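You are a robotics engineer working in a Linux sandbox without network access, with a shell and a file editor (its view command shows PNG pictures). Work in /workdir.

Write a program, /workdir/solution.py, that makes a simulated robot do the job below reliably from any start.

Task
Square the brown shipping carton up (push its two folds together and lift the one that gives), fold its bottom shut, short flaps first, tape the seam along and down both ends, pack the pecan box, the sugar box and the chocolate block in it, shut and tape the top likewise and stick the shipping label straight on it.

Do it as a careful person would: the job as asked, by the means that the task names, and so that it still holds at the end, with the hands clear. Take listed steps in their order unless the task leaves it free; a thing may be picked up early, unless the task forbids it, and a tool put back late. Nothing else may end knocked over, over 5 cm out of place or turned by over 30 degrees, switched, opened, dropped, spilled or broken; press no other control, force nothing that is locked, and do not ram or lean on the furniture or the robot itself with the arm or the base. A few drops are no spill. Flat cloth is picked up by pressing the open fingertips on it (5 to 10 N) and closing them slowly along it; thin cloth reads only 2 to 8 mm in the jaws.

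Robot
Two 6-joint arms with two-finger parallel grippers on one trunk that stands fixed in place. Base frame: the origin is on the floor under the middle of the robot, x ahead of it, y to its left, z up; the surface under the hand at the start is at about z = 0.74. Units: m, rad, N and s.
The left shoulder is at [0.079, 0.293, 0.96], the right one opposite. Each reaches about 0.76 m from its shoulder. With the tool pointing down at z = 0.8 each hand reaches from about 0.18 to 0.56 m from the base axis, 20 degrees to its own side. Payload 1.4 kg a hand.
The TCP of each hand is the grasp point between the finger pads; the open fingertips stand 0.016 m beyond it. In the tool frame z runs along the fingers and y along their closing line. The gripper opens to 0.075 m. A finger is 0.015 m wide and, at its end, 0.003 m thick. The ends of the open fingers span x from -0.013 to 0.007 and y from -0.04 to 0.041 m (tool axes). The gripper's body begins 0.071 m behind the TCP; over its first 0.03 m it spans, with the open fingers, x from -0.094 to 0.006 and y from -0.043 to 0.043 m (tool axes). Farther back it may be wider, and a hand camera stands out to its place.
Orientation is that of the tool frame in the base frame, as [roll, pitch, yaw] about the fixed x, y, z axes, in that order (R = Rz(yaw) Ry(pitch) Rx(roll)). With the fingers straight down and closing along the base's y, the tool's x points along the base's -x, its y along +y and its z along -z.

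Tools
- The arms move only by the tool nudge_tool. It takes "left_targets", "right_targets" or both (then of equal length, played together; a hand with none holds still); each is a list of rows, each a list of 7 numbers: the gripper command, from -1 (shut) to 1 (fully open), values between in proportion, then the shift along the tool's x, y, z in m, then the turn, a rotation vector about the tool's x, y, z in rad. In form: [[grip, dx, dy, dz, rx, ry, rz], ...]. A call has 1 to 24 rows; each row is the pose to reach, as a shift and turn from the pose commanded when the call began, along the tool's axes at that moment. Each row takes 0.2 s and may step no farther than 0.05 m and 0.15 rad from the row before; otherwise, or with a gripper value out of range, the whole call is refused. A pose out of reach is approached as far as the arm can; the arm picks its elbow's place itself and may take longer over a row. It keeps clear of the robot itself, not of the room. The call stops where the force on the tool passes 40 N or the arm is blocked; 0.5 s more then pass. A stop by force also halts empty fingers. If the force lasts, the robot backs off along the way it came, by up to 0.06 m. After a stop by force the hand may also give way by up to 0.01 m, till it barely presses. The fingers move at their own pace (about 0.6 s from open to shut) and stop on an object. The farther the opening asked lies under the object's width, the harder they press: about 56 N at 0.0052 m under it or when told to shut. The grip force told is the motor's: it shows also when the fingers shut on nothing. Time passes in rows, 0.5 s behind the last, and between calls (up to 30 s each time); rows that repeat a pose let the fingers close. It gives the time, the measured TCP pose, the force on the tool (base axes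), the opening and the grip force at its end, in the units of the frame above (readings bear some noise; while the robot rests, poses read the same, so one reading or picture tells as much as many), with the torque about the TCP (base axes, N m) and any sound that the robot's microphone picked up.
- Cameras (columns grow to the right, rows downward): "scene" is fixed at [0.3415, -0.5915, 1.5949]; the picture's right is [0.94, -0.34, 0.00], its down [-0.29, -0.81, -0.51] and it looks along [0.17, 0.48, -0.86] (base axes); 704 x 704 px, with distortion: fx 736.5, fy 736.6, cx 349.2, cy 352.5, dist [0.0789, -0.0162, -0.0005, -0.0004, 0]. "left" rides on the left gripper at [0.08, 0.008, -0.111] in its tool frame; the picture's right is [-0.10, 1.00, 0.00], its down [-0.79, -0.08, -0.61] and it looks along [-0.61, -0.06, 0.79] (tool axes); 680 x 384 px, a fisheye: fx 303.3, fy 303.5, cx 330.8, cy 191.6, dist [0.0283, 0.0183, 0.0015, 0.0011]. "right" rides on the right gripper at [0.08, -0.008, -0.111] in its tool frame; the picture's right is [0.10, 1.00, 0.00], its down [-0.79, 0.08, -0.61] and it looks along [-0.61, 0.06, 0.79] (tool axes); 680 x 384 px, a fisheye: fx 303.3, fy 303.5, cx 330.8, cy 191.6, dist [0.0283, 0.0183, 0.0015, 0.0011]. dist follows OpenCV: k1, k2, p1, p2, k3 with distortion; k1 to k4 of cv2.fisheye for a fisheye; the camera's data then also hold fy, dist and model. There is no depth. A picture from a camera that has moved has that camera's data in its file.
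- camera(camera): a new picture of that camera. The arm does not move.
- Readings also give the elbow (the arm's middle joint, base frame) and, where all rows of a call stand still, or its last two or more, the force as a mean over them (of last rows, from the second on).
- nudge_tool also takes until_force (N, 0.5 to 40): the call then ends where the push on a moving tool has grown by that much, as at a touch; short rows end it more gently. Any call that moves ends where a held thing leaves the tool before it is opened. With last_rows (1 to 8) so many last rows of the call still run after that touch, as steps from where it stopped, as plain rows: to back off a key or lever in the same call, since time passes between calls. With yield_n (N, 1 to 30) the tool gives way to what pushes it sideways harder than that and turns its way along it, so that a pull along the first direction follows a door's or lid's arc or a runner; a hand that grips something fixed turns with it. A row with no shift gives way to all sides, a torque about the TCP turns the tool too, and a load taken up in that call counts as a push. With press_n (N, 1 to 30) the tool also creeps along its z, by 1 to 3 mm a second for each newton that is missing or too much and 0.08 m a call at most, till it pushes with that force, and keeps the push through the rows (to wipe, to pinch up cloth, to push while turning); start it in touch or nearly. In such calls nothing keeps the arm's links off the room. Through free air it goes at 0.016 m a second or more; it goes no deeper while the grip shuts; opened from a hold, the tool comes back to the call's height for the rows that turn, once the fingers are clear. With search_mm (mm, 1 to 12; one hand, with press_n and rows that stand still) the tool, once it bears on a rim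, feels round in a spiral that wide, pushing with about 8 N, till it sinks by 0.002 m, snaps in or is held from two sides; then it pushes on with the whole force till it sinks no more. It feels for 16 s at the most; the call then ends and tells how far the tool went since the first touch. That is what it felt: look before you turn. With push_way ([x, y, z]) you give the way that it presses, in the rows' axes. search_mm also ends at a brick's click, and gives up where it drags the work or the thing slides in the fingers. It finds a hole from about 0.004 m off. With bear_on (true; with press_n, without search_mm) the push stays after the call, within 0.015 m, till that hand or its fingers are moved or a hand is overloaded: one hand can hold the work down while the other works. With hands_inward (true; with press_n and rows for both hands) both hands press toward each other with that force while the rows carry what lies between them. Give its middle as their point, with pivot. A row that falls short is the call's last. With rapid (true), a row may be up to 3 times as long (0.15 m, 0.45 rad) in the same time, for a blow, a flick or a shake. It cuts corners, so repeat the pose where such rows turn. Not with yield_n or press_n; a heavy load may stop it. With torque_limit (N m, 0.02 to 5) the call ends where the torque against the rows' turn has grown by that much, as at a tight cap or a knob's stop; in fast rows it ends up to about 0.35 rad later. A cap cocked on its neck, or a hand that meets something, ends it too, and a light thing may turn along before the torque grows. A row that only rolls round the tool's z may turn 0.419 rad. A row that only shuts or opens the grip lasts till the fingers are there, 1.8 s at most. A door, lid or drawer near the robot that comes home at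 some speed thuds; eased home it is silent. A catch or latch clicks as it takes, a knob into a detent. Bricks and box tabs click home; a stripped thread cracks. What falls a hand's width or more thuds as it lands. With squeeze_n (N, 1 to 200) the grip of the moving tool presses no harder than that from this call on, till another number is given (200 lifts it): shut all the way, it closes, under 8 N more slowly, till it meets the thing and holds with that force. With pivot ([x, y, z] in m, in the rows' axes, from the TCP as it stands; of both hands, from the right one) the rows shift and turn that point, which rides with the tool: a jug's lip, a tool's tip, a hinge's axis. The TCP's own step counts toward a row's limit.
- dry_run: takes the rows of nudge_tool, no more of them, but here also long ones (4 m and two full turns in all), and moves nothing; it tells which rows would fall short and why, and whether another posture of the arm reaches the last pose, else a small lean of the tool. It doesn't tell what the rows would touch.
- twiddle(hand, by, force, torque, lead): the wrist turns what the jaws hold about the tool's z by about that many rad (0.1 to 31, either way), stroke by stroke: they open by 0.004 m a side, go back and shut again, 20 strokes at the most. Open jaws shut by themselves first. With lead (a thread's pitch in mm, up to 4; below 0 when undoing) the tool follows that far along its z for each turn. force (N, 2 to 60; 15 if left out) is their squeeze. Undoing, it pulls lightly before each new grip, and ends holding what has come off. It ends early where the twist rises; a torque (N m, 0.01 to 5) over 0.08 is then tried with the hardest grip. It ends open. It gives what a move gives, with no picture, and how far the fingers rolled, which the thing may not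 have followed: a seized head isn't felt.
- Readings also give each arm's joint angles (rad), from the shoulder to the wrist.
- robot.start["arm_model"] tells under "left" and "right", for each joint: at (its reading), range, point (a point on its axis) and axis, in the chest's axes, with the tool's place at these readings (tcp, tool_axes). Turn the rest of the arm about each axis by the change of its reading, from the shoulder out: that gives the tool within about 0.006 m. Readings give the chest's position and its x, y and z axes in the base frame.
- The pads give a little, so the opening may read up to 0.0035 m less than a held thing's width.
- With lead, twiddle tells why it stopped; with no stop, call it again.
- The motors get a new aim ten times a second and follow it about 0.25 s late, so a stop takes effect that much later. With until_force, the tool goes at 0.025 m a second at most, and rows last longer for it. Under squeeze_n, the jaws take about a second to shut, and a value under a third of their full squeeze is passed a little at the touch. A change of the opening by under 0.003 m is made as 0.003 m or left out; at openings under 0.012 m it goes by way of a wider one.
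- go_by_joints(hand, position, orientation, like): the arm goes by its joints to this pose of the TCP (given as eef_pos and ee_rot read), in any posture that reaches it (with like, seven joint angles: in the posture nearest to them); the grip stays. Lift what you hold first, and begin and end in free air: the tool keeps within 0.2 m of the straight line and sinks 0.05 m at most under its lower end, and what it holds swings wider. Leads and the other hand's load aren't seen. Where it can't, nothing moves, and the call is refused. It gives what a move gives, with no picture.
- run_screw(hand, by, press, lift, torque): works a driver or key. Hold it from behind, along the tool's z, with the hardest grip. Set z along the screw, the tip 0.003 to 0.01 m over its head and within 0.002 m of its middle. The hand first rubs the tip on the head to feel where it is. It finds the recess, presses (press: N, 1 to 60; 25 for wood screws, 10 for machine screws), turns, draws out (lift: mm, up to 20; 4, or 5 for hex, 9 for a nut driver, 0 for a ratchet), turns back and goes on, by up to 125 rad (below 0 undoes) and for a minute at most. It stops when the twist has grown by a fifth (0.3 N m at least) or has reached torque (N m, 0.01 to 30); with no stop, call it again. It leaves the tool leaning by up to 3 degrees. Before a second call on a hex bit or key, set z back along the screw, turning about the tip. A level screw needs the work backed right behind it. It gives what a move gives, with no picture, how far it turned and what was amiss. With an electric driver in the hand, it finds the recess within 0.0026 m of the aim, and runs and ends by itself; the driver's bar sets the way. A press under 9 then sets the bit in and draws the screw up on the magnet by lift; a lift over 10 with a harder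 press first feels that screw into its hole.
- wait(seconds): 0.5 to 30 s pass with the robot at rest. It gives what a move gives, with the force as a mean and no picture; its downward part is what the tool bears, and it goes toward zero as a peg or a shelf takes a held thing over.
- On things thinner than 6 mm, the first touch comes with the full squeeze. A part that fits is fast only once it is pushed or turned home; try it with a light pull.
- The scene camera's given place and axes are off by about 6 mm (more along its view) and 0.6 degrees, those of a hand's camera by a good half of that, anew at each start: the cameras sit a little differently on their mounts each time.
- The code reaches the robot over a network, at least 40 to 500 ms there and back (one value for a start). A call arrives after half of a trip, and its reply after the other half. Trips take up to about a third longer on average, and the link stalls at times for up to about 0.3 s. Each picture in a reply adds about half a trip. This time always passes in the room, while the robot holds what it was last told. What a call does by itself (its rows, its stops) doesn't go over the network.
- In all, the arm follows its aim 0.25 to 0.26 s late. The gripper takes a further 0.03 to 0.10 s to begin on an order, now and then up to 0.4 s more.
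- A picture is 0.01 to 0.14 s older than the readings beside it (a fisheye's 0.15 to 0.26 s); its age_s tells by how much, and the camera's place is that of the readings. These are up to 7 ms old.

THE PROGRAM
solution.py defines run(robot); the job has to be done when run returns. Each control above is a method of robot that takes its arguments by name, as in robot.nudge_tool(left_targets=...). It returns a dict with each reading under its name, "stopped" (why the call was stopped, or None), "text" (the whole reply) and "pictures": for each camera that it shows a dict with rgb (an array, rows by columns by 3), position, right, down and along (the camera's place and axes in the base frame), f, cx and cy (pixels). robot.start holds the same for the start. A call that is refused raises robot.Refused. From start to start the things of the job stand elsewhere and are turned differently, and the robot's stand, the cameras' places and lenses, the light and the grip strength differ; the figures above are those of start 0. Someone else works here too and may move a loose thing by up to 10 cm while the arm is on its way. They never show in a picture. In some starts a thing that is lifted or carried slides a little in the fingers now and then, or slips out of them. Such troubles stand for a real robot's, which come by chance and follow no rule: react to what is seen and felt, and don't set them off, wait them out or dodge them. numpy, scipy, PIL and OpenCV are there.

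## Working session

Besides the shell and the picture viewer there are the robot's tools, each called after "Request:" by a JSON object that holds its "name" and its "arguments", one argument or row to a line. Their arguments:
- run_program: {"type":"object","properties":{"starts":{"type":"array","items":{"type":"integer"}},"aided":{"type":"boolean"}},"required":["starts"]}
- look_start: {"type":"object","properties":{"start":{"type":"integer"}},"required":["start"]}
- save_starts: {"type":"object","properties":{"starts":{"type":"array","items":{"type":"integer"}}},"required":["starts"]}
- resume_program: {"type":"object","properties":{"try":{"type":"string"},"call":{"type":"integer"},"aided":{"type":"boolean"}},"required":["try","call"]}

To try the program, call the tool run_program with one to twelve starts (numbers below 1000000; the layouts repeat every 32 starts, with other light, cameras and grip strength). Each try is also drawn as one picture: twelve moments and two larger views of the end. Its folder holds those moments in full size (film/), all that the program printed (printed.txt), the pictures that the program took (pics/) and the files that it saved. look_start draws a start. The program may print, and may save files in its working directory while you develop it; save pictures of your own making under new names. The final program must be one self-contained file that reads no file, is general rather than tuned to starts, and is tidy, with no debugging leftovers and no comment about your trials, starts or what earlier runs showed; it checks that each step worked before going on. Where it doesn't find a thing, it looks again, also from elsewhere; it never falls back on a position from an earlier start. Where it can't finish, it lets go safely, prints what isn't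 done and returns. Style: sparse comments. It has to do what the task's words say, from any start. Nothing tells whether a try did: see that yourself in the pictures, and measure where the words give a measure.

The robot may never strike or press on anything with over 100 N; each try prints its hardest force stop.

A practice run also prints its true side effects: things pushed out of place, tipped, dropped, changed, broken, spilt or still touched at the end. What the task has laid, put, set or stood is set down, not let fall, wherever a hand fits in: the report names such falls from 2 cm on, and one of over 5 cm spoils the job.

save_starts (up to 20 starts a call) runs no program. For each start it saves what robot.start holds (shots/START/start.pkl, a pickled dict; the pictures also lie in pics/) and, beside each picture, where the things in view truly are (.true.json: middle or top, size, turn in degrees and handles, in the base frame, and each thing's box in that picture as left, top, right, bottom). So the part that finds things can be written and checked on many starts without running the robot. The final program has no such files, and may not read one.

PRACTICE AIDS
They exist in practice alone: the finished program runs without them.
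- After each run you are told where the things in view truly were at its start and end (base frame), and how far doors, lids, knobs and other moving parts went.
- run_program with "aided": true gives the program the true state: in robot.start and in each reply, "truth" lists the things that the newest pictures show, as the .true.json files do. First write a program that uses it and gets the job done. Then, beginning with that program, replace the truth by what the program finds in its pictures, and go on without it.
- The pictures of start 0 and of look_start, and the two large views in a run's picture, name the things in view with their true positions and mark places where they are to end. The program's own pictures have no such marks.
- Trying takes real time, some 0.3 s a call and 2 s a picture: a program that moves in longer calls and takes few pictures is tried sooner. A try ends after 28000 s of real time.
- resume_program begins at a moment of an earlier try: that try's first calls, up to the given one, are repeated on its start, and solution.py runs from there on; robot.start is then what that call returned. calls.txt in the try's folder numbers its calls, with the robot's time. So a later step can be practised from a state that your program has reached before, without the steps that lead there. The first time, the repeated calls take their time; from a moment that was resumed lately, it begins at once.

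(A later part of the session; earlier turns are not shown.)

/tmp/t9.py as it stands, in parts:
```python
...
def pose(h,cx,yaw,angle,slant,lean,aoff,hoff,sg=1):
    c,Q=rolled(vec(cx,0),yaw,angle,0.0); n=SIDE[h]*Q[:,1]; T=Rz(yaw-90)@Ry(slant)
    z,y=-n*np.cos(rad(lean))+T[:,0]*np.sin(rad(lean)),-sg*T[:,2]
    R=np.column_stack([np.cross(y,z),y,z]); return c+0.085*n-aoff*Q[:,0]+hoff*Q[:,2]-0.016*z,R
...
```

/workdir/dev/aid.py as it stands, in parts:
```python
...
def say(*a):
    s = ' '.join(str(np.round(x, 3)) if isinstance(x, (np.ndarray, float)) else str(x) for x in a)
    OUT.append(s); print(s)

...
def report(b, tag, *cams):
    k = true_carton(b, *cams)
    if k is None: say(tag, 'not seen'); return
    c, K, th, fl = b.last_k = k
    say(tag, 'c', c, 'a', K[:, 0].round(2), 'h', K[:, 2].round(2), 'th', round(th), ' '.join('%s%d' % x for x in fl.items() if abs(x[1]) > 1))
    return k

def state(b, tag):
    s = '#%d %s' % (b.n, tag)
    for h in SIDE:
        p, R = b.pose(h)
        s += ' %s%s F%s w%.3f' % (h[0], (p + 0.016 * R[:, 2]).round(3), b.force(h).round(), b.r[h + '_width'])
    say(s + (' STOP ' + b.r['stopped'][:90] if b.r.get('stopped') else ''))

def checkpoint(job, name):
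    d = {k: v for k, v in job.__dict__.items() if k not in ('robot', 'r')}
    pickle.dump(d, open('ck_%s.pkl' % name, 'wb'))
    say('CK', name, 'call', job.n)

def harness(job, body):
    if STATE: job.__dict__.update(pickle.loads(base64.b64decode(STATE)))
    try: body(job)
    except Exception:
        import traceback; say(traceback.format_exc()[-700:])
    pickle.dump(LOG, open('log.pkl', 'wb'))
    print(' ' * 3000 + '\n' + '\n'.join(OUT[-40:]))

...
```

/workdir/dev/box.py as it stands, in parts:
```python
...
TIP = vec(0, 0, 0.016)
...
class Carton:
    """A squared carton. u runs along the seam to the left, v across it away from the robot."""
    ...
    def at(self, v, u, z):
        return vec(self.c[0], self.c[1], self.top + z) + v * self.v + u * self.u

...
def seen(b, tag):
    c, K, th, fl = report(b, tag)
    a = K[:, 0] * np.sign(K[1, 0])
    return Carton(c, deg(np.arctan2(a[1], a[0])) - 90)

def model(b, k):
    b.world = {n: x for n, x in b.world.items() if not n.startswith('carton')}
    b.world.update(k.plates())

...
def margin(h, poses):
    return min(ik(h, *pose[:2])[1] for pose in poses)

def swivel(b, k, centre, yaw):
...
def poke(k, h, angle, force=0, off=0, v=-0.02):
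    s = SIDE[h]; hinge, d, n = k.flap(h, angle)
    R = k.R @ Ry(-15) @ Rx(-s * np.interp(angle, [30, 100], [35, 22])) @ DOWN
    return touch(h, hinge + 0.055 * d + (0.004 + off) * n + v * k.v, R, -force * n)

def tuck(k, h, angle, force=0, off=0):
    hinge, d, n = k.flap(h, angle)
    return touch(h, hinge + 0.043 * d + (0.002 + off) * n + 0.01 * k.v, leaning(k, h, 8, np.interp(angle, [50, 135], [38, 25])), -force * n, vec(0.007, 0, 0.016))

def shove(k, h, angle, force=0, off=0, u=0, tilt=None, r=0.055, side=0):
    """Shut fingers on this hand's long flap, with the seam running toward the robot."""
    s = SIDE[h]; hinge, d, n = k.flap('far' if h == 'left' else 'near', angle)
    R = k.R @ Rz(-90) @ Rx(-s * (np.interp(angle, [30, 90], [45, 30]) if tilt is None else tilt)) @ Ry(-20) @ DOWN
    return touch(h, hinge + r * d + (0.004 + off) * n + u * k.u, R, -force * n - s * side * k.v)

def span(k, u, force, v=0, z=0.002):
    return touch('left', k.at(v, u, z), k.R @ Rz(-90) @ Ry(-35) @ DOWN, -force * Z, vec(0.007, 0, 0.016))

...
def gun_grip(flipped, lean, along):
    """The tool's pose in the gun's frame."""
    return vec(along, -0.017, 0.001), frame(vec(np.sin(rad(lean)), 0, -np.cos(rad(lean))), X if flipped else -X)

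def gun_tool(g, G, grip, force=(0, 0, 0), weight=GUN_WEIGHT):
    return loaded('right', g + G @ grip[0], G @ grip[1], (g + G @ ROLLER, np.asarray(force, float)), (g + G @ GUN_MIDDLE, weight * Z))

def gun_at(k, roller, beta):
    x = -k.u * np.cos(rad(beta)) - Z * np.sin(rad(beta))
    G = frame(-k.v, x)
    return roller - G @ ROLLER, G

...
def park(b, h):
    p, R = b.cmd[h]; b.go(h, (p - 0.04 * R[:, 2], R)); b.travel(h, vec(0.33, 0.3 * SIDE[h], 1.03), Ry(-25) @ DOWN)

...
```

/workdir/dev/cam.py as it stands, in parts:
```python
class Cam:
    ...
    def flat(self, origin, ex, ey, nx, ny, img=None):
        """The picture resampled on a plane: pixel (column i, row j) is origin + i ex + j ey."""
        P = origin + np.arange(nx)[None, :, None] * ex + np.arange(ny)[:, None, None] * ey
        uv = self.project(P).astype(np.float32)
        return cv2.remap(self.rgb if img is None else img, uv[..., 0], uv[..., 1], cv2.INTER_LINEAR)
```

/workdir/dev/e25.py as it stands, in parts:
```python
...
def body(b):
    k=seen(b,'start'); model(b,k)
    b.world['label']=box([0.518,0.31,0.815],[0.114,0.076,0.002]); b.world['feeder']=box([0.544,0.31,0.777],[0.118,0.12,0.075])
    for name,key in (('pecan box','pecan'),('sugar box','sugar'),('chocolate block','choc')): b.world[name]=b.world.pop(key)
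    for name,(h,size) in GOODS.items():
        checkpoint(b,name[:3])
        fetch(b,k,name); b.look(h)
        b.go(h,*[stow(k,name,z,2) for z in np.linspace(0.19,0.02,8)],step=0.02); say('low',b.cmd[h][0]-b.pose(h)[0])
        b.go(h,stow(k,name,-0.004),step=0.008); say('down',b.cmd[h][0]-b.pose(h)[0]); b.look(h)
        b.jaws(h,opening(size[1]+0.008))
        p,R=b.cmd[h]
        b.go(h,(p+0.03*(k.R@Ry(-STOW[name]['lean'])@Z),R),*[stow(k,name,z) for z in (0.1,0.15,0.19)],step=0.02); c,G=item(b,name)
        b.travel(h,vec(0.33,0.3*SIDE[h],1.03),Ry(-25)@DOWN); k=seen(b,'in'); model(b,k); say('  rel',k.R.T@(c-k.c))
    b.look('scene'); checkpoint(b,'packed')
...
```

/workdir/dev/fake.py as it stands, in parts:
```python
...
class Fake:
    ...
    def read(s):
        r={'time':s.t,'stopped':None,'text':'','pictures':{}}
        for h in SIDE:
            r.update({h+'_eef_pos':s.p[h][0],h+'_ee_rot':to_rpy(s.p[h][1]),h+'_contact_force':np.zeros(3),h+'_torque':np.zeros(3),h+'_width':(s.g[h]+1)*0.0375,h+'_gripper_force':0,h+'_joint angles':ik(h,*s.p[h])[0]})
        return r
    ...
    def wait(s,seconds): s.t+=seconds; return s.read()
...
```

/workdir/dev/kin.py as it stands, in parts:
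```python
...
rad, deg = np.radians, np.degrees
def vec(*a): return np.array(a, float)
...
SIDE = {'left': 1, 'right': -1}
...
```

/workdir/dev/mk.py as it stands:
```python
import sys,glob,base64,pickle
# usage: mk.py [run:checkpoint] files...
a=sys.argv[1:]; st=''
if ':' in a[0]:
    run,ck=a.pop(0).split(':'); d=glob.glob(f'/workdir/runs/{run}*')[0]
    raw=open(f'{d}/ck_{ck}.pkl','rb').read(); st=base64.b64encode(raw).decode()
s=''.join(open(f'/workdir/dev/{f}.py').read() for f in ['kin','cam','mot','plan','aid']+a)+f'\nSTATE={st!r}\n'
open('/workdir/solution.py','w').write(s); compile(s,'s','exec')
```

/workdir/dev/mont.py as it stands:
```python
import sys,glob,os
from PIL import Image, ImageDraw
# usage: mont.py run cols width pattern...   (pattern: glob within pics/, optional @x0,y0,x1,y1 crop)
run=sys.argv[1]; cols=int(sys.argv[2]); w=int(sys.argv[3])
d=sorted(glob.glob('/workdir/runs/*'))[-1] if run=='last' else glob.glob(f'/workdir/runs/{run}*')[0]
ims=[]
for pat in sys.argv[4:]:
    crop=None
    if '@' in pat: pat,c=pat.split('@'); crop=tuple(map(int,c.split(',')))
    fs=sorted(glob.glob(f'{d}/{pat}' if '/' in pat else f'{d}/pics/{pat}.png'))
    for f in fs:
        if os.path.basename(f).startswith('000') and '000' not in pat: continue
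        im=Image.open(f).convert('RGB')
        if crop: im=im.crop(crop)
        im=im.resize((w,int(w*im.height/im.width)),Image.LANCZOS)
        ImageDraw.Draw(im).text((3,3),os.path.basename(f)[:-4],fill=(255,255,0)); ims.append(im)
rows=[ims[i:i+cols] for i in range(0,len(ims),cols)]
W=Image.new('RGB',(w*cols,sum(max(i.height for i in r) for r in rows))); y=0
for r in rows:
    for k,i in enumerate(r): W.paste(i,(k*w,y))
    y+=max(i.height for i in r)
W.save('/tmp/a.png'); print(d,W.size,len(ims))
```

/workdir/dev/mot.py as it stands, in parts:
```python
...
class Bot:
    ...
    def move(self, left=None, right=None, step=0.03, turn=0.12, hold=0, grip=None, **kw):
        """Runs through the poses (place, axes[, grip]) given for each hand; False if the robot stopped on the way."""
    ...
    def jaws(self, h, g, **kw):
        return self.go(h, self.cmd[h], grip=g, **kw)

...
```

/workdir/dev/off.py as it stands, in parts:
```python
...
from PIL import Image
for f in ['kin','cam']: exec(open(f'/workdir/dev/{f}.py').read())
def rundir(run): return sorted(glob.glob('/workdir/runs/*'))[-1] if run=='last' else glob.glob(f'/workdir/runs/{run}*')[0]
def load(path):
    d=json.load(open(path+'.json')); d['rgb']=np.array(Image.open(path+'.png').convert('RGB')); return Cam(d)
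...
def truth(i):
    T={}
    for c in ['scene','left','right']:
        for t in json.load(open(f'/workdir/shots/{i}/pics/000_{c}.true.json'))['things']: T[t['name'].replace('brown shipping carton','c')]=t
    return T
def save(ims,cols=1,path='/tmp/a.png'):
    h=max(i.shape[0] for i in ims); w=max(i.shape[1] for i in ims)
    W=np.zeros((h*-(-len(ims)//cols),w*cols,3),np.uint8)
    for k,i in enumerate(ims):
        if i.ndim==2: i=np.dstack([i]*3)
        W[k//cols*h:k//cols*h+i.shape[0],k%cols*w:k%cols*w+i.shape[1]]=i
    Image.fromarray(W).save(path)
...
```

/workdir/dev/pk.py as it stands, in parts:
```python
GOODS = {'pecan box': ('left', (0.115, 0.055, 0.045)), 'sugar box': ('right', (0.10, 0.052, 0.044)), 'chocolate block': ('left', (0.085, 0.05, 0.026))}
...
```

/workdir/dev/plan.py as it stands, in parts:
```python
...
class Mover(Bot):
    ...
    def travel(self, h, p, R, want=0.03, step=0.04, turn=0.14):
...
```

Request:
{"name": "resume_program", "arguments": {
  "try": "058_start27",
  "call": 321,
  "aided": true
}}

```text
start 27: the program ran to its end; ended at 585 s after 72 calls; force stops 0; side effects: none; picture: runs/061_start27/film.png
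truly, at the start (base frame, m): brown shipping carton middle [0.425, 0.1, 0.742], turned -90.0 degrees; pecan box middle [0.436, 0.316, 0.762], turned 87.0 degrees; brown shipping carton inside top [0.375, 0.1, 0.823], turned -90.0 degrees; sugar box middle [0.275, -0.273, 0.762], turned 75.0 degrees; chocolate block middle [0.29, 0.36, 0.753], turned -92.0 degrees; shipping label middle [0.518, 0.31, 0.815], turned -90.0 degrees; brown shipping carton back bottom flap middle [0.329, -0.06, 0.751], turned to 0.0 degrees (shut 90.0, open 0.0); brown shipping carton right bottom flap middle [0.333, -0.09, 0.745], turned to -0.0 degrees (shut 90.0, open 0.0); brown shipping carton left bottom flap middle [0.333, 0.13, 0.748], turned to 0.0 degrees (shut 90.0, open 0.0); brown shipping carton back wall middle [0.425, -0.06, 0.751], turned to 178.0 degrees (shut 90.0, open 0.0); brown shipping carton front bottom flap middle [0.329, 0.1, 0.742], turned to 0.0 degrees (shut 90.0, open 0.0); brown shipping carton left wall middle [0.425, 0.13, 0.748], turned to 2.0 degrees (shut 90.0, open 0.0); label feeder middle [0.544, 0.31, 0.777], turned -90.0 degrees; brown shipping carton right wall middle [0.425, -0.09, 0.745], turned to 2.0 degrees (shut 90.0, open 0.0); brown shipping carton left top flap middle [0.517, 0.13, 0.748], turned to 0.0 degrees (shut 90.0, open 0.0); brown shipping carton back top flap middle [0.521, -0.06, 0.751], turned to 0.0 degrees (shut 90.0, open 0.0)
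truly, at the end (base frame, m): brown shipping carton middle [0.312, -0.072, 0.797], turned 103.0 degrees; pecan box middle [0.436, -0.037, 0.77], turned -80.0 degrees; brown shipping carton inside top [0.392, -0.053, 0.748], turned 103.0 degrees; sugar box middle [0.364, -0.019, 0.769], turned 102.0 degrees; chocolate block middle [0.381, -0.118, 0.76], turned 106.0 degrees; shipping label middle [0.518, 0.31, 0.815], turned -90.0 degrees; brown shipping carton left top flap middle [0.418, -0.166, 0.89], turned to -1.5 degrees (shut 90.0, open 0.0); brown shipping carton front top flap middle [0.312, -0.072, 0.894], turned to -0.3 degrees (shut 90.0, open 0.0); brown shipping carton left wall middle [0.418, -0.165, 0.797], turned to 92.2 degrees (shut 90.0, open 0.0); brown shipping carton right top flap middle [0.368, 0.052, 0.89], turned to 0.6 degrees (shut 90.0, open 0.0); brown shipping carton back top flap middle [0.469, -0.042, 0.894], turned to 5.2 degrees (shut 90.0, open 0.0); red tape gun middle [0.525, -0.337, 0.769], turned 75.0 degrees; brown shipping carton left bottom flap middle [0.41, -0.125, 0.745], turned to 89.8 degrees (shut 90.0, open 0.0); label feeder middle [0.544, 0.31, 0.777], turned -90.0 degrees; brown shipping carton right wall middle [0.368, 0.053, 0.797], turned to 92.2 degrees (shut 90.0, open 0.0); brown shipping carton front bottom flap middle [0.352, -0.062, 0.742], turned to 90.1 degrees (shut 90.0, open 0.0)
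truly, parts that move: brown shipping carton back bottom flap turns from 90 (shut) to 0 (open) degrees: 0 at the start, 0 to 90.2 on the way, 90.1 at the end; brown shipping carton right bottom flap turns from 90 (shut) to 0 (open) degrees: -0 at the start, -0 to 89.9 on the way, 89.8 at the end; brown shipping carton left bottom flap turns from 90 (shut) to 0 (open) degrees: 0 at the start, 0 to 90 on the way, 89.8 at the end; brown shipping carton back wall turns from 90 (shut) to 0 (open) degrees: 178 at the start, 87.8 to 178 on the way, 87.8 at the end; brown shipping carton front bottom flap turns from 90 (shut) to 0 (open) degrees: 0 at the start, 0 to 90.2 on the way, 90.1 at the end; brown shipping carton left wall turns from 90 (shut) to 0 (open) degrees: 2 at the start, 2 to 92.2 on the way, 92.2 at the end; brown shipping carton right wall turns from 90 (shut) to 0 (open) degrees: 2 at the start, 2 to 92.2 on the way, 92.2 at the end; brown shipping carton left top flap turns from 90 (shut) to 0 (open) degrees: 0 at the start, -1.5 to 0 on the way, -1.5 at the end
                                                                                                                                                                                                                                                                                                                                                                                                                                                                                                                                                                                                                                                   
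start c [ 0.395 -0.05   0.797] a [ 0.23 -0.97 -0.  ] h [-0. -0.  1.] th 92 bt5 fb90 lb90
CK pec call 322
pecan box [0.436, 0.316, 0.762] 87.0 0
drag 0.011 [-0.032  0.051  0.   ]
room 0.01
pecan box [0.415, 0.368, 0.762] 87.0 0
pecan box [0.415, 0.368, 0.762] 87.0 0
#333 grip l[0.418 0.4   0.767] F[-1. -0.  1.] w0.054 r[ 0.339 -0.299  1.015] F[ 0.  0. -0.] w0.053
#335 lost l[0.474 0.325 0.906] F[ 1.  0. -0.] w0.021 r[ 0.339 -0.299  1.015] F[-0. -1.  0.] w0.053 STOP stopped in row 5 (left hand): the held thing left the tool; the commanded pose is now the 
pecan box [0.409, 0.328, 0.762] 65.0 0
drag 0.011 [-0.01   0.059  0.   ]
room 0.034
pecan box [0.41, 0.47, 0.762] 59.0 0
pecan box [0.41, 0.47, 0.762] 59.0 0
#345 grip l[0.428 0.498 0.769] F[0. 0. 0.] w0.054 r[ 0.339 -0.299  1.015] F[-0. -0.  0.] w0.053
low [ 0.003 -0.     0.001]
down [ 0.002 -0.    -0.007]
pecan box [0.434, -0.032, 0.77] -79.0 0
in c [ 0.395 -0.05   0.797] a [ 0.23 -0.97 -0.  ] h [-0. -0.  1.] th 92 bt5 fb90 lb90
  rel [ 0.042  0.009 -0.027]
CK sug call 357
sugar box [0.275, -0.273, 0.762] 75.0 0
sugar box [0.275, -0.273, 0.762] 75.0 0
#363 grip l[0.339 0.301 1.014] F[ 0. -0.  0.] w0.064 r[ 0.272 -0.285  0.766] F[-0. -0.  2.] w0.052
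low [0.    0.006 0.003]
down [-0.003 -0.001 -0.013]
sugar box [0.367, -0.018, 0.769] 103.0 0
in c [ 0.396 -0.055  0.797] a [ 0.24 -0.97 -0.  ] h [-0. -0.  1.] th 92 bt5 fb90 lb90 lt-2
  rel [-0.019  0.042 -0.028]
CK cho call 374
chocolate block [0.29, 0.36, 0.753] -92.0 0
chocolate block [0.29, 0.36, 0.753] -92.0 0
#380 grip l[0.289 0.346 0.749] F[ 0. -0.  2.] w0.050 r[ 0.336 -0.3    1.015] F[0. 0. 0.] w0.060
low [ 0.001 -0.005  0.002]
down [ 0.    -0.001 -0.009]
chocolate block [0.381, -0.118, 0.76] 106.0 0
in c [ 0.393 -0.056  0.797] a [ 0.22 -0.98 -0.  ] h [-0. -0.  1.] th 92 bt5 fb90 lb90 lt-2
  rel [-0.025 -0.058 -0.037]
CK packed call 393
```

```bash
cd /workdir; cat > dev/e26.py <<'E'
def body(b):
    k=seen(b,'start'); model(b,k)
    def both(f,*ways,**kw): return b.move(**{h:[f(k,h,**w) for w in ways] for h in SIDE},**kw)
    D=dict
    def tip(h): p,R=b.pose(h); return p+R@TIP
    for h in SIDE:
        b.jaws(h,-1,squeeze_n=200); b.travel(h,*poke(k,h,0,off=0.03))
    both(poke,D(angle=5,force=1),D(angle=10,force=2),D(angle=20,force=3),D(angle=35,force=4),D(angle=65,force=4),D(angle=95,force=4),step=0.012); state(b,'poked'); report(b,'  ','scene')
    b.wait(3)
    both(poke,D(angle=70),D(angle=45,off=0.01),D(angle=20,off=0.04))
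    k=seen(b,'pre'); k.angles.update(left=50,right=50); model(b,k)
    for h in SIDE: b.travel(h,*tuck(k,h,45,off=0.035))
    both(tuck,D(angle=50),D(angle=90,force=4),D(angle=115,force=5),D(angle=138,force=6),D(angle=152,force=6),step=0.012); state(b,'152'); report(b,'152')
    b.wait(15); report(b,'152')
    both(tuck,D(angle=110),D(angle=80),D(angle=50,off=0.03),step=0.015); k=seen(b,'tucked'); k.angles.update(left=90,right=90); model(b,k)
    for h in SIDE: park(b,h)
    checkpoint(b,'tucked')
    swivel(b,k,(0.45,0.0),68)
    k=seen(b,'turned'); k.angles.update(left=90,right=90); model(b,k); checkpoint(b,'turned')
    for h,r in (('left',0.035),('right',0.062)):
        b.jaws(h,-1); b.travel(h,*shove(k,h,0,off=0.03,r=r))
    for f in (3,7,8.5,10,11.5,13):
        a=min(2.5*f,25)
        b.move(right=shove(k,'right',a,r=0.06/np.cos(rad(a)),side=f),left=shove(k,'left',f,r=0.035,side=f),step=0.015); t=report(b,f)
        gap=(tip('left')-tip('right'))@k.v; say('gap',gap)
        if gap<0.128: break
    for a,f,r in ((50,7,0.066),(70,7,0.062),(90,14,0.06)):
        c=f*np.cos(rad(a))
        b.move(right=shove(k,'right',a,f,r=r),left=shove(k,'left',c,c,r=0.035),step=0.015); t=report(b,a)
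    checkpoint(b,'half')
def run(robot): harness(Mover(robot),body)
E
python3 dev/mk.py 061:packed box pk e26; python3 dev/fake.py 0.393 -0.056 0.797 103 1
```

```text
CK tucked call 409
0.36 left ('near', 0, -40, 0, -1)
CK turned call 416
Traceback (most recent call last):
  File "/workdir/solution.py", line 391, in harness
    try: body(job)
         ~~~~^^^^^
  File "/workdir/solution.py", line 608, in body
    b.jaws(h,-1); b.travel(h,*shove(k,h,0,off=0.03,r=r))
                  ~~~~~~~~^^^^^^^^^^^^^^^^^^^^^^^^^^^^^^
  File "/workdir/solution.py", line 328, in travel
    if margin < 0: raise RuntimeError('the %s hand cannot reach %s' % (h, p.round(2)))
                   ^^^^^^^^^^^^^^^^^^^^^^^^^^^^^^^^^^^^^^^^^^^^^^^^^^^^^^^^^^^^^^^^^^^
RuntimeError: the left hand cannot reach [0.39 0.04 0.87]
```

Request:
{"name": "resume_program", "arguments": {
  "try": "061_start27",
  "call": 393,
  "aided": true
}}

```text
start 27: the program ran to its end; ended at 581 s after 6 calls; force stops 0; side effects: kit carton left top is still touched; kit pecans was dropped, not set down; pecan box was let fall 30 cm into its place; picture: runs/062_start27/film.png
truly, at the start (base frame, m): brown shipping carton middle [0.425, 0.1, 0.742], turned -90.0 degrees; pecan box middle [0.436, 0.316, 0.762], turned 87.0 degrees; brown shipping carton inside top [0.375, 0.1, 0.823], turned -90.0 degrees; sugar box middle [0.275, -0.273, 0.762], turned 75.0 degrees; chocolate block middle [0.29, 0.36, 0.753], turned -92.0 degrees; shipping label middle [0.518, 0.31, 0.815], turned -90.0 degrees; brown shipping carton back bottom flap middle [0.329, -0.06, 0.751], turned to 0.0 degrees (shut 90.0, open 0.0); brown shipping carton right bottom flap middle [0.333, -0.09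, 0.745], turned to -0.0 degrees (shut 90.0, open 0.0); brown shipping carton left bottom flap middle [0.333, 0.13, 0.748], turned to 0.0 degrees (shut 90.0, open 0.0); brown shipping carton back wall middle [0.425, -0.06, 0.751], turned to 178.0 degrees (shut 90.0, open 0.0); brown shipping carton front bottom flap middle [0.329, 0.1, 0.742], turned to 0.0 degrees (shut 90.0, open 0.0); brown shipping carton left wall middle [0.425, 0.13, 0.748], turned to 2.0 degrees (shut 90.0, open 0.0); label feeder middle [0.544, 0.31, 0.777], turned -90.0 degrees; brown shipping carton right wall middle [0.425, -0.09, 0.745], turned to 2.0 degrees (shut 90.0, open 0.0); brown shipping carton left top flap middle [0.517, 0.13, 0.748], turned to 0.0 degrees (shut 90.0, open 0.0); brown shipping carton back top flap middle [0.521, -0.06, 0.751], turned to 0.0 degrees (shut 90.0, open 0.0)
truly, at the end (base frame, m): brown shipping carton middle [0.306, -0.025, 0.797], turned 101.0 degrees; pecan box middle [0.65, 0.225, 0.762], turned 4.0 degrees; sugar box middle [0.279, -0.195, 0.762], turned 76.0 degrees; chocolate block middle [0.29, 0.36, 0.753], turned -92.0 degrees; shipping label middle [0.518, 0.31, 0.815], turned -90.0 degrees; brown shipping carton left top flap middle [0.408, -0.121, 0.89], turned to 1.5 degrees (shut 90.0, open 0.0); brown shipping carton left wall middle [0.408, -0.122, 0.797], turned to 92.2 degrees (shut 90.0, open 0.0); brown shipping carton front top flap middle [0.306, -0.025, 0.894], turned to 0.7 degrees (shut 90.0, open 0.0); brown shipping carton left bottom flap middle [0.402, -0.082, 0.746], turned to 89.9 degrees (shut 90.0, open 0.0); brown shipping carton back top flap middle [0.464, -0.001, 0.894], turned to 5.2 degrees (shut 90.0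, open 0.0); brown shipping carton back wall middle [0.468, 0.0, 0.797], turned to 87.8 degrees (shut 90.0, open 0.0); brown shipping carton front bottom flap middle [0.346, -0.017, 0.742], turned to 90.2 degrees (shut 90.0, open 0.0); brown shipping carton back bottom flap middle [0.428, -0.008, 0.742], turned to 90.2 degrees (shut 90.0, open 0.0); brown shipping carton right top flap middle [0.365, 0.097, 0.89], turned to 0.6 degrees (shut 90.0, open 0.0); brown shipping carton right bottom flap middle [0.372, 0.057, 0.746], turned to 89.9 degrees (shut 90.0, open 0.0); brown shipping carton right wall middle [0.366, 0.097, 0.797], turned to 92.2 degrees (shut 90.0, open 0.0)
truly, parts that move: brown shipping carton back bottom flap turns from 90 (shut) to 0 (open) degrees: 0 at the start, 0 to 90.2 on the way, 90.2 at the end; brown shipping carton right bottom flap turns from 90 (shut) to 0 (open) degrees: -0 at the start, -0 to 89.9 on the way, 89.9 at the end; brown shipping carton left bottom flap turns from 90 (shut) to 0 (open) degrees: 0 at the start, 0 to 90 on the way, 89.9 at the end; brown shipping carton back wall turns from 90 (shut) to 0 (open) degrees: 178 at the start, 87.8 to 178 on the way, 87.8 at the end; brown shipping carton front bottom flap turns from 90 (shut) to 0 (open) degrees: 0 at the start, 0 to 90.2 on the way, 90.2 at the end; brown shipping carton left wall turns from 90 (shut) to 0 (open) degrees: 2 at the start, 2 to 92.2 on the way, 92.2 at the end; brown shipping carton right wall turns from 90 (shut) to 0 (open) degrees: 2 at the start, 2 to 92.2 on the way, 92.2 at the end; brown shipping carton left top flap turns from 90 (shut) to 0 (open) degrees: 0 at the start, -1.5 to 1.5 on the way, 1.5 at the end
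                                                                                                                                                                                                                                                                                                                                                                                                                                                                                                                                                                                                                                                                                                                                                                                                                                                                                                                                                                                                                                                                                                                                                                                                                                                                                                                                                                                                                                                                                                                                                                                                                                                                                                                                                                   
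start c [ 0.396 -0.057  0.797] a [ 0.23 -0.97 -0.  ] h [-0. -0.  1.] th 92 bb90 bt5 fb90 lb90 lt-2
D(angle=65,force=4),D(angle=95,force=4),step=0.012); state(b,'poked'); report(b,'  ','scene')
    ~~~~^^^^^^^^^^^^^^^^^^^^^^^^^^^^^^^^^^^^^^^^^^^^^^^^^^^^^^^^^^^^^^^^^^^^^^^^^^^^^^^^^^^^^^^^^^^^^^^^^^^^^^^^^^^^^^^^^^^^^^^^^^^^^^^^^^^^^^^^
  File "solution.py", line 590, in both
    def both(f,*ways,**kw): return b.move(**{h:[f(k,h,**w) for w in ways] for h in SIDE},**kw)
                                   ~~~~~~^^^^^^^^^^^^^^^^^^^^^^^^^^^^^^^^^^^^^^^^^^^^^^^^^^^^^
  File "solution.py", line 212, in move
    if short: raise RuntimeError(short[0])
              ^^^^^^^^^^^^^^^^^^^^^^^^^^^^
RuntimeError: row 12 (row 12: joint 6 at its end (1 is at the shoulder); short by 0.009 m and 0.035 rad)
```

```bash
cd /workdir; sed -n '338,352p' runs/060_start27/calls.txt | tr '\n' ';'; python3 - <<'E'
a=open('dev/e25.py').read(); c=open('dev/e26.py').read()
a=a.replace("def body(b):","def pack(b):").replace("def run(robot): harness(Mover(robot),body)\n","")
a=a.replace("    for name,key in (('pecan box','pecan'),('sugar box','sugar'),('chocolate block','choc')): b.world[name]=b.world.pop(key)\n","")
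a=a.replace("in GOODS.items():\n        checkpoint","in list(GOODS.items())[1:]:\n        checkpoint")
c=c.replace("def body(b):\n","def body(b):\n    pack(b)\n")
open('dev/e27.py','w').write(a+c)
E
cat > /tmp/t.py <<'E'
for f in ['kin','cam','mot','plan','aid','box']: exec(open(f'/workdir/dev/{f}.py').read())
for cz in (0.876,0.797):
  for cc,yaw in (((0.45,0),68),((0.47,0),68),((0.45,0.0),80),((0.43,0.0),68)):
    k=Carton([*cc,cz],yaw)
    print(cz,cc,yaw,[round(margin(h,[shove(k,h,a,f,r=r,off=o) for a,f,r,o in ((0,0,0.035,0.03),(0,0,0.062,0.03),(25,10,0.066,0),(90,14,0.06,0))]),2) for h in SIDE], round(margin('left',[span(k,0.03,14)]),2),
      np.round([margin('right',[gun_tool(*gun_at(k,k.at(0,u,z),be),gun_grip(True,10,-0.05))]) for u,z,be in ((-0.145,0.04,85),(-0.14,-0.05,85),(-0.1,0.02,85),(0,0.0135,60),(0.13,0.0135,40),(0.125,-0.05,40),(0.125,-0.05,55),(0.17,-0.04,55))],2))
E
python3 /tmp/t.py
```

```text
338 497.4 s nudge_tool;339 497.5 s camera;340 498.7 s nudge_tool;341 501.8 s nudge_tool;342 501.9 s camera;343 504.9 s nudge_tool;344 505.1 s camera;345 505.4 s camera;346 506.5 s nudge_tool;347 509.2 s nudge_tool;348 509.4 s camera;349 509.7 s camera;350 511.1 s nudge_tool;351 513.9 s nudge_tool;352 517.2 s nudge_tool;0.876 (0.45, 0) 68 [np.float64(0.28), np.float64(0.86)] 0.78 [0.4  0.58 0.63 1.05 0.76 0.57 0.67 0.71]
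0.876 (0.47, 0) 68 [np.float64(0.15), np.float64(0.84)] 0.76 [0.11 0.57 0.61 1.09 0.77 0.59 0.7  0.73]
0.876 (0.45, 0.0) 80 [np.float64(0.67), np.float64(0.85)] 0.71 [-0.13  0.39  0.42  0.79  0.58  0.37  0.54  0.55]
0.876 (0.43, 0.0) 68 [np.float64(0.36), np.float64(0.79)] 0.8 [0.58 0.58 0.64 1.   0.75 0.56 0.65 0.7 ]
0.797 (0.45, 0) 68 [np.float64(0.6), np.float64(0.65)] 1.07 [0.57 0.58 0.63 0.79 0.54 0.32 0.47 0.5 ]
0.797 (0.47, 0) 68 [np.float64(0.52), np.float64(0.73)] 1.05 [0.56 0.57 0.61 0.85 0.55 0.31 0.5  0.52]
0.797 (0.45, 0.0) 80 [np.float64(0.79), np.float64(0.86)] 1.0 [0.38 0.39 0.42 0.79 0.32 0.17 0.31 0.3 ]
0.797 (0.43, 0.0) 68 [np.float64(0.67), np.float64(0.58)] 1.09 [0.58 0.58 0.64 0.73 0.53 0.33 0.44 0.49]
```

```bash
cd /workdir; python3 dev/mk.py 061:sug box pk e27; sed -i 's/^def body(b):$/def body(b):\n    b.n=344/' solution.py
```

```text
(no output)
```

Request:
{"name": "resume_program", "arguments": {
  "try": "060_start27",
  "call": 344,
  "aided": true
}}

```text
start 27: the program ran to its end; ended at 544 s after 22 calls; force stops 0; side effects: kit carton left top is still touched; kit sugar is still touched; picture: runs/063_start27/film.png
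truly, at the start (base frame, m): brown shipping carton middle [0.425, 0.1, 0.742], turned -90.0 degrees; pecan box middle [0.436, 0.316, 0.762], turned 87.0 degrees; brown shipping carton inside top [0.375, 0.1, 0.823], turned -90.0 degrees; sugar box middle [0.275, -0.273, 0.762], turned 75.0 degrees; chocolate block middle [0.29, 0.36, 0.753], turned -92.0 degrees; shipping label middle [0.518, 0.31, 0.815], turned -90.0 degrees; brown shipping carton back bottom flap middle [0.329, -0.06, 0.751], turned to 0.0 degrees (shut 90.0, open 0.0); brown shipping carton right bottom flap middle [0.333, -0.09, 0.745], turned to -0.0 degrees (shut 90.0, open 0.0); brown shipping carton left bottom flap middle [0.333, 0.13, 0.748], turned to 0.0 degrees (shut 90.0, open 0.0); brown shipping carton back wall middle [0.425, -0.06, 0.751], turned to 178.0 degrees (shut 90.0, open 0.0); brown shipping carton front bottom flap middle [0.329, 0.1, 0.742], turned to 0.0 degrees (shut 90.0, open 0.0); brown shipping carton left wall middle [0.425, 0.13, 0.748], turned to 2.0 degrees (shut 90.0, open 0.0); label feeder middle [0.544, 0.31, 0.777], turned -90.0 degrees; brown shipping carton right wall middle [0.425, -0.09, 0.745], turned to 2.0 degrees (shut 90.0, open 0.0); brown shipping carton left top flap middle [0.517, 0.13, 0.748], turned to 0.0 degrees (shut 90.0, open 0.0); brown shipping carton back top flap middle [0.521, -0.06, 0.751], turned to 0.0 degrees (shut 90.0, open 0.0)
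truly, at the end (base frame, m): brown shipping carton middle [0.314, -0.073, 0.797], turned 104.0 degrees; pecan box middle [0.434, -0.038, 0.77], turned -80.0 degrees; brown shipping carton inside top [0.393, -0.053, 0.748], turned 104.0 degrees; sugar box middle [0.375, -0.018, 0.808], turned 103.0 degrees; chocolate block middle [0.29, 0.36, 0.753], turned -92.0 degrees; shipping label middle [0.518, 0.31, 0.815], turned -90.0 degrees; brown shipping carton front bottom flap middle [0.353, -0.063, 0.742], turned to 90.1 degrees (shut 90.0, open 0.0); brown shipping carton right wall middle [0.367, 0.053, 0.797], turned to 92.2 degrees (shut 90.0, open 0.0); brown shipping carton front top flap middle [0.314, -0.073, 0.894], turned to 0.7 degrees (shut 90.0, open 0.0); brown shipping carton right bottom flap middle [0.375, 0.013, 0.746], turned to 89.8 degrees (shut 90.0, open 0.0); brown shipping carton back wall middle [0.474, -0.039, 0.797], turned to 87.8 degrees (shut 90.0, open 0.0); brown shipping carton back bottom flap middle [0.435, -0.049, 0.742], turned to 90.1 degrees (shut 90.0, open 0.0); brown shipping carton right top flap middle [0.367, 0.052, 0.89], turned to 0.6 degrees (shut 90.0, open 0.0); brown shipping carton back top flap middle [0.471, -0.04, 0.894], turned to 5.2 degrees (shut 90.0, open 0.0); brown shipping carton left bottom flap middle [0.413, -0.125, 0.746], turned to 89.8 degrees (shut 90.0, open 0.0); brown shipping carton left wall middle [0.421, -0.164, 0.797], turned to 92.2 degrees (shut 90.0, open 0.0)
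truly, parts that move: brown shipping carton back bottom flap turns from 90 (shut) to 0 (open) degrees: 0 at the start, 0 to 90.2 on the way, 90.1 at the end; brown shipping carton right bottom flap turns from 90 (shut) to 0 (open) degrees: -0 at the start, -0 to 89.9 on the way, 89.8 at the end; brown shipping carton left bottom flap turns from 90 (shut) to 0 (open) degrees: 0 at the start, 0 to 90 on the way, 89.8 at the end; brown shipping carton back wall turns from 90 (shut) to 0 (open) degrees: 178 at the start, 87.8 to 178 on the way, 87.8 at the end; brown shipping carton front bottom flap turns from 90 (shut) to 0 (open) degrees: 0 at the start, 0 to 90.2 on the way, 90.1 at the end; brown shipping carton left wall turns from 90 (shut) to 0 (open) degrees: 2 at the start, 2 to 92.2 on the way, 92.2 at the end; brown shipping carton right wall turns from 90 (shut) to 0 (open) degrees: 2 at the start, 2 to 92.2 on the way, 92.2 at the end; brown shipping carton left top flap turns from 90 (shut) to 0 (open) degrees: 0 at the start, -0.7 to 0 on the way, -0.7 at the end
                                                                                                                                                                                                                                                                                                                                                                                                                                                                                                                                                                                                                                                                                                                                                                                                                                                                                                                                                                                                                                                                                                                                                                                                                                                                                                                                                 
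start c [ 0.395 -0.05   0.797] a [ 0.23 -0.97 -0.  ] h [-0. -0.  1.] th 92 bt5 fb90 lb90
CK sug call 345
sugar box [0.275, -0.273, 0.762] 75.0 0
sugar box [0.279, -0.195, 0.762] 76.0 0
sugar box [0.279, -0.195, 0.762] 76.0 0
drag 0.011 [-0.019 -0.035  0.   ]
room 0.018
sugar box [0.263, -0.222, 0.762] 76.0 0
sugar box [0.263, -0.222, 0.762] 76.0 0
#359 grip l[0.337 0.301 1.013] F[0. 0. 0.] w0.063 r[ 0.258 -0.235  0.767] F[ 0. -0.  1.] w0.052
low [-0.009  0.007 -0.02 ]
down [-0.011  0.002 -0.047]

  File "solution.py", line 635, in pack
    b.jaws(h,opening(size[1]+0.008))
    ~~~~~~^^^^^^^^^^^^^^^^^^^^^^^^^^
  File "solution.py", line 225, in jaws
    return self.go(h, self.cmd[h], grip=g, **kw)
           ~~~~~~~^^^^^^^^^^^^^^^^^^^^^^^^^^^^^^
  File "solution.py", line 219, in go
    return self.move(**{h: list(poses)}, grip=None if grip is None else {h: grip}, **kw)
           ~~~~~~~~~^^^^^^^^^^^^^^^^^^^^^^^^^^^^^^^^^^^^^^^^^^^^^^^^^^^^^^^^^^^^^^^^^^^^
  File "solution.py", line 212, in move
    if short: raise RuntimeError(short[0])
              ^^^^^^^^^^^^^^^^^^^^^^^^^^^^
RuntimeError: row 1 (row 1: the arm can't take that pose from this posture; short by 0.0 m and 0.07 rad)
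```

```bash
cd /workdir; ls runs | tail -3; ls runs/063_start27/pics | tr '\n' ' '; python3 dev/mont.py 063 2 640 'film/*11*' '*right'
```

```text
061_start27
062_start27
063_start27
407_scene.json 407_scene.png 408_scene.json 408_scene.png 409_scene.json 409_scene.png 412_scene.json 412_scene.png 413_scene.json 413_scene.png 417_scene.json 417_scene.png 420_scene.json 420_scene.png 425_right.json 425_right.png 428_right.json 428_right.png /workdir/runs/063_start27 (1280, 761) 3
```

View /workdir/runs/063_start27/film.png

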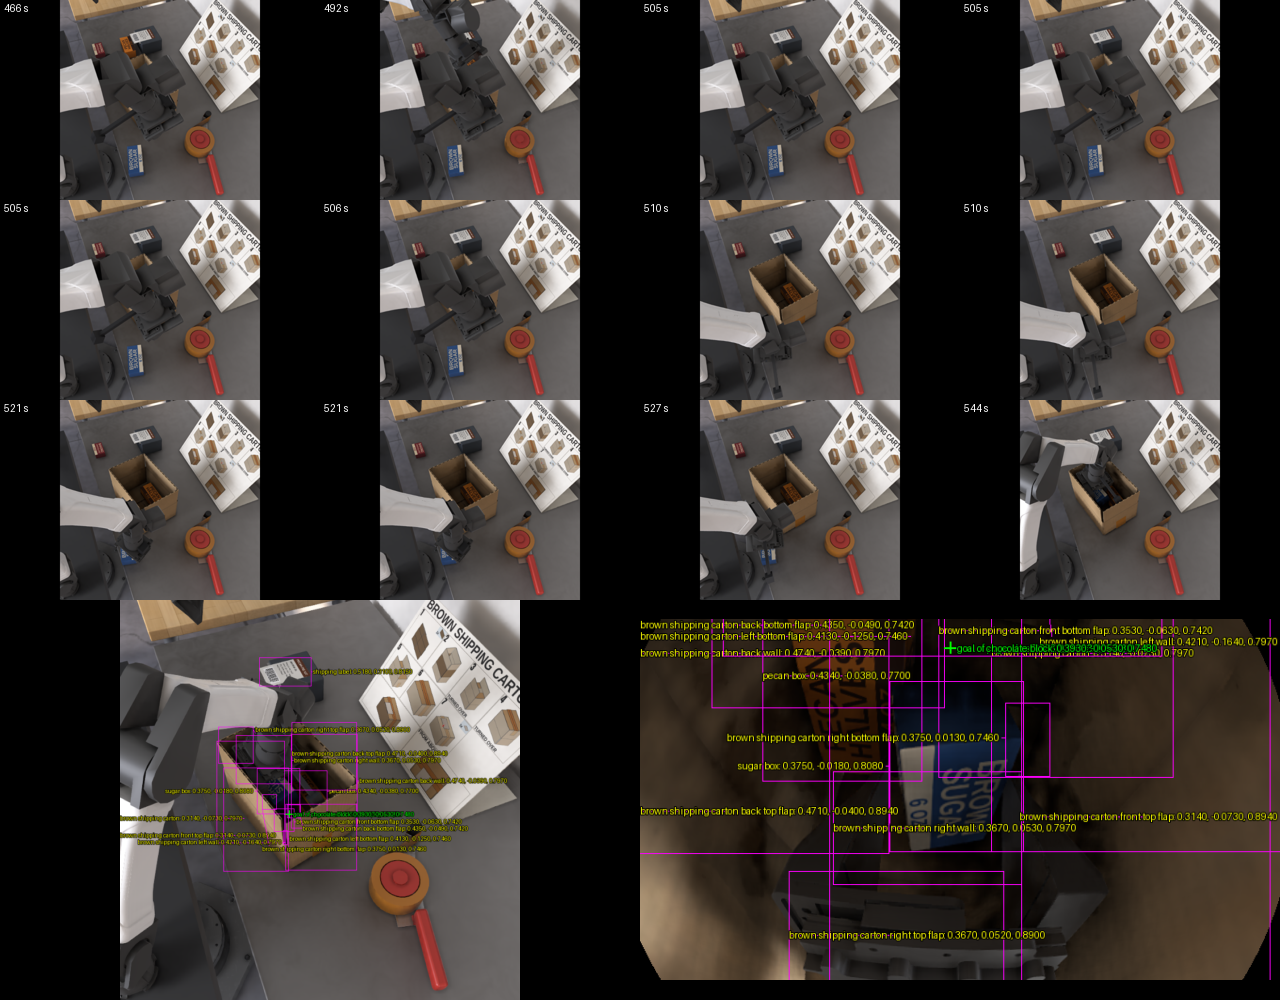

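```bash
cd /workdir; python3 - <<'E'
exec(open('/workdir/dev/off.py').read())
import collections
print(collections.Counter(n for i in range(32) for n in truth(i) if not n.startswith('c ')))
ims=[]
for i in range(32):
    c=load(f'/workdir/shots/{i}/pics/000_scene')
    ims.append(c.flat(vec(0.95,0.62,0.76),vec(0,-0.005,0),vec(-0.005,0,0),250,165))
save(ims,6)
E
```

```text
Counter({'pecan box': 32, 'sugar box': 32, 'chocolate block': 32, 'shipping label': 32, 'c': 25, 'label feeder': 25, 'red tape gun': 7, 'leaflet': 1})
```

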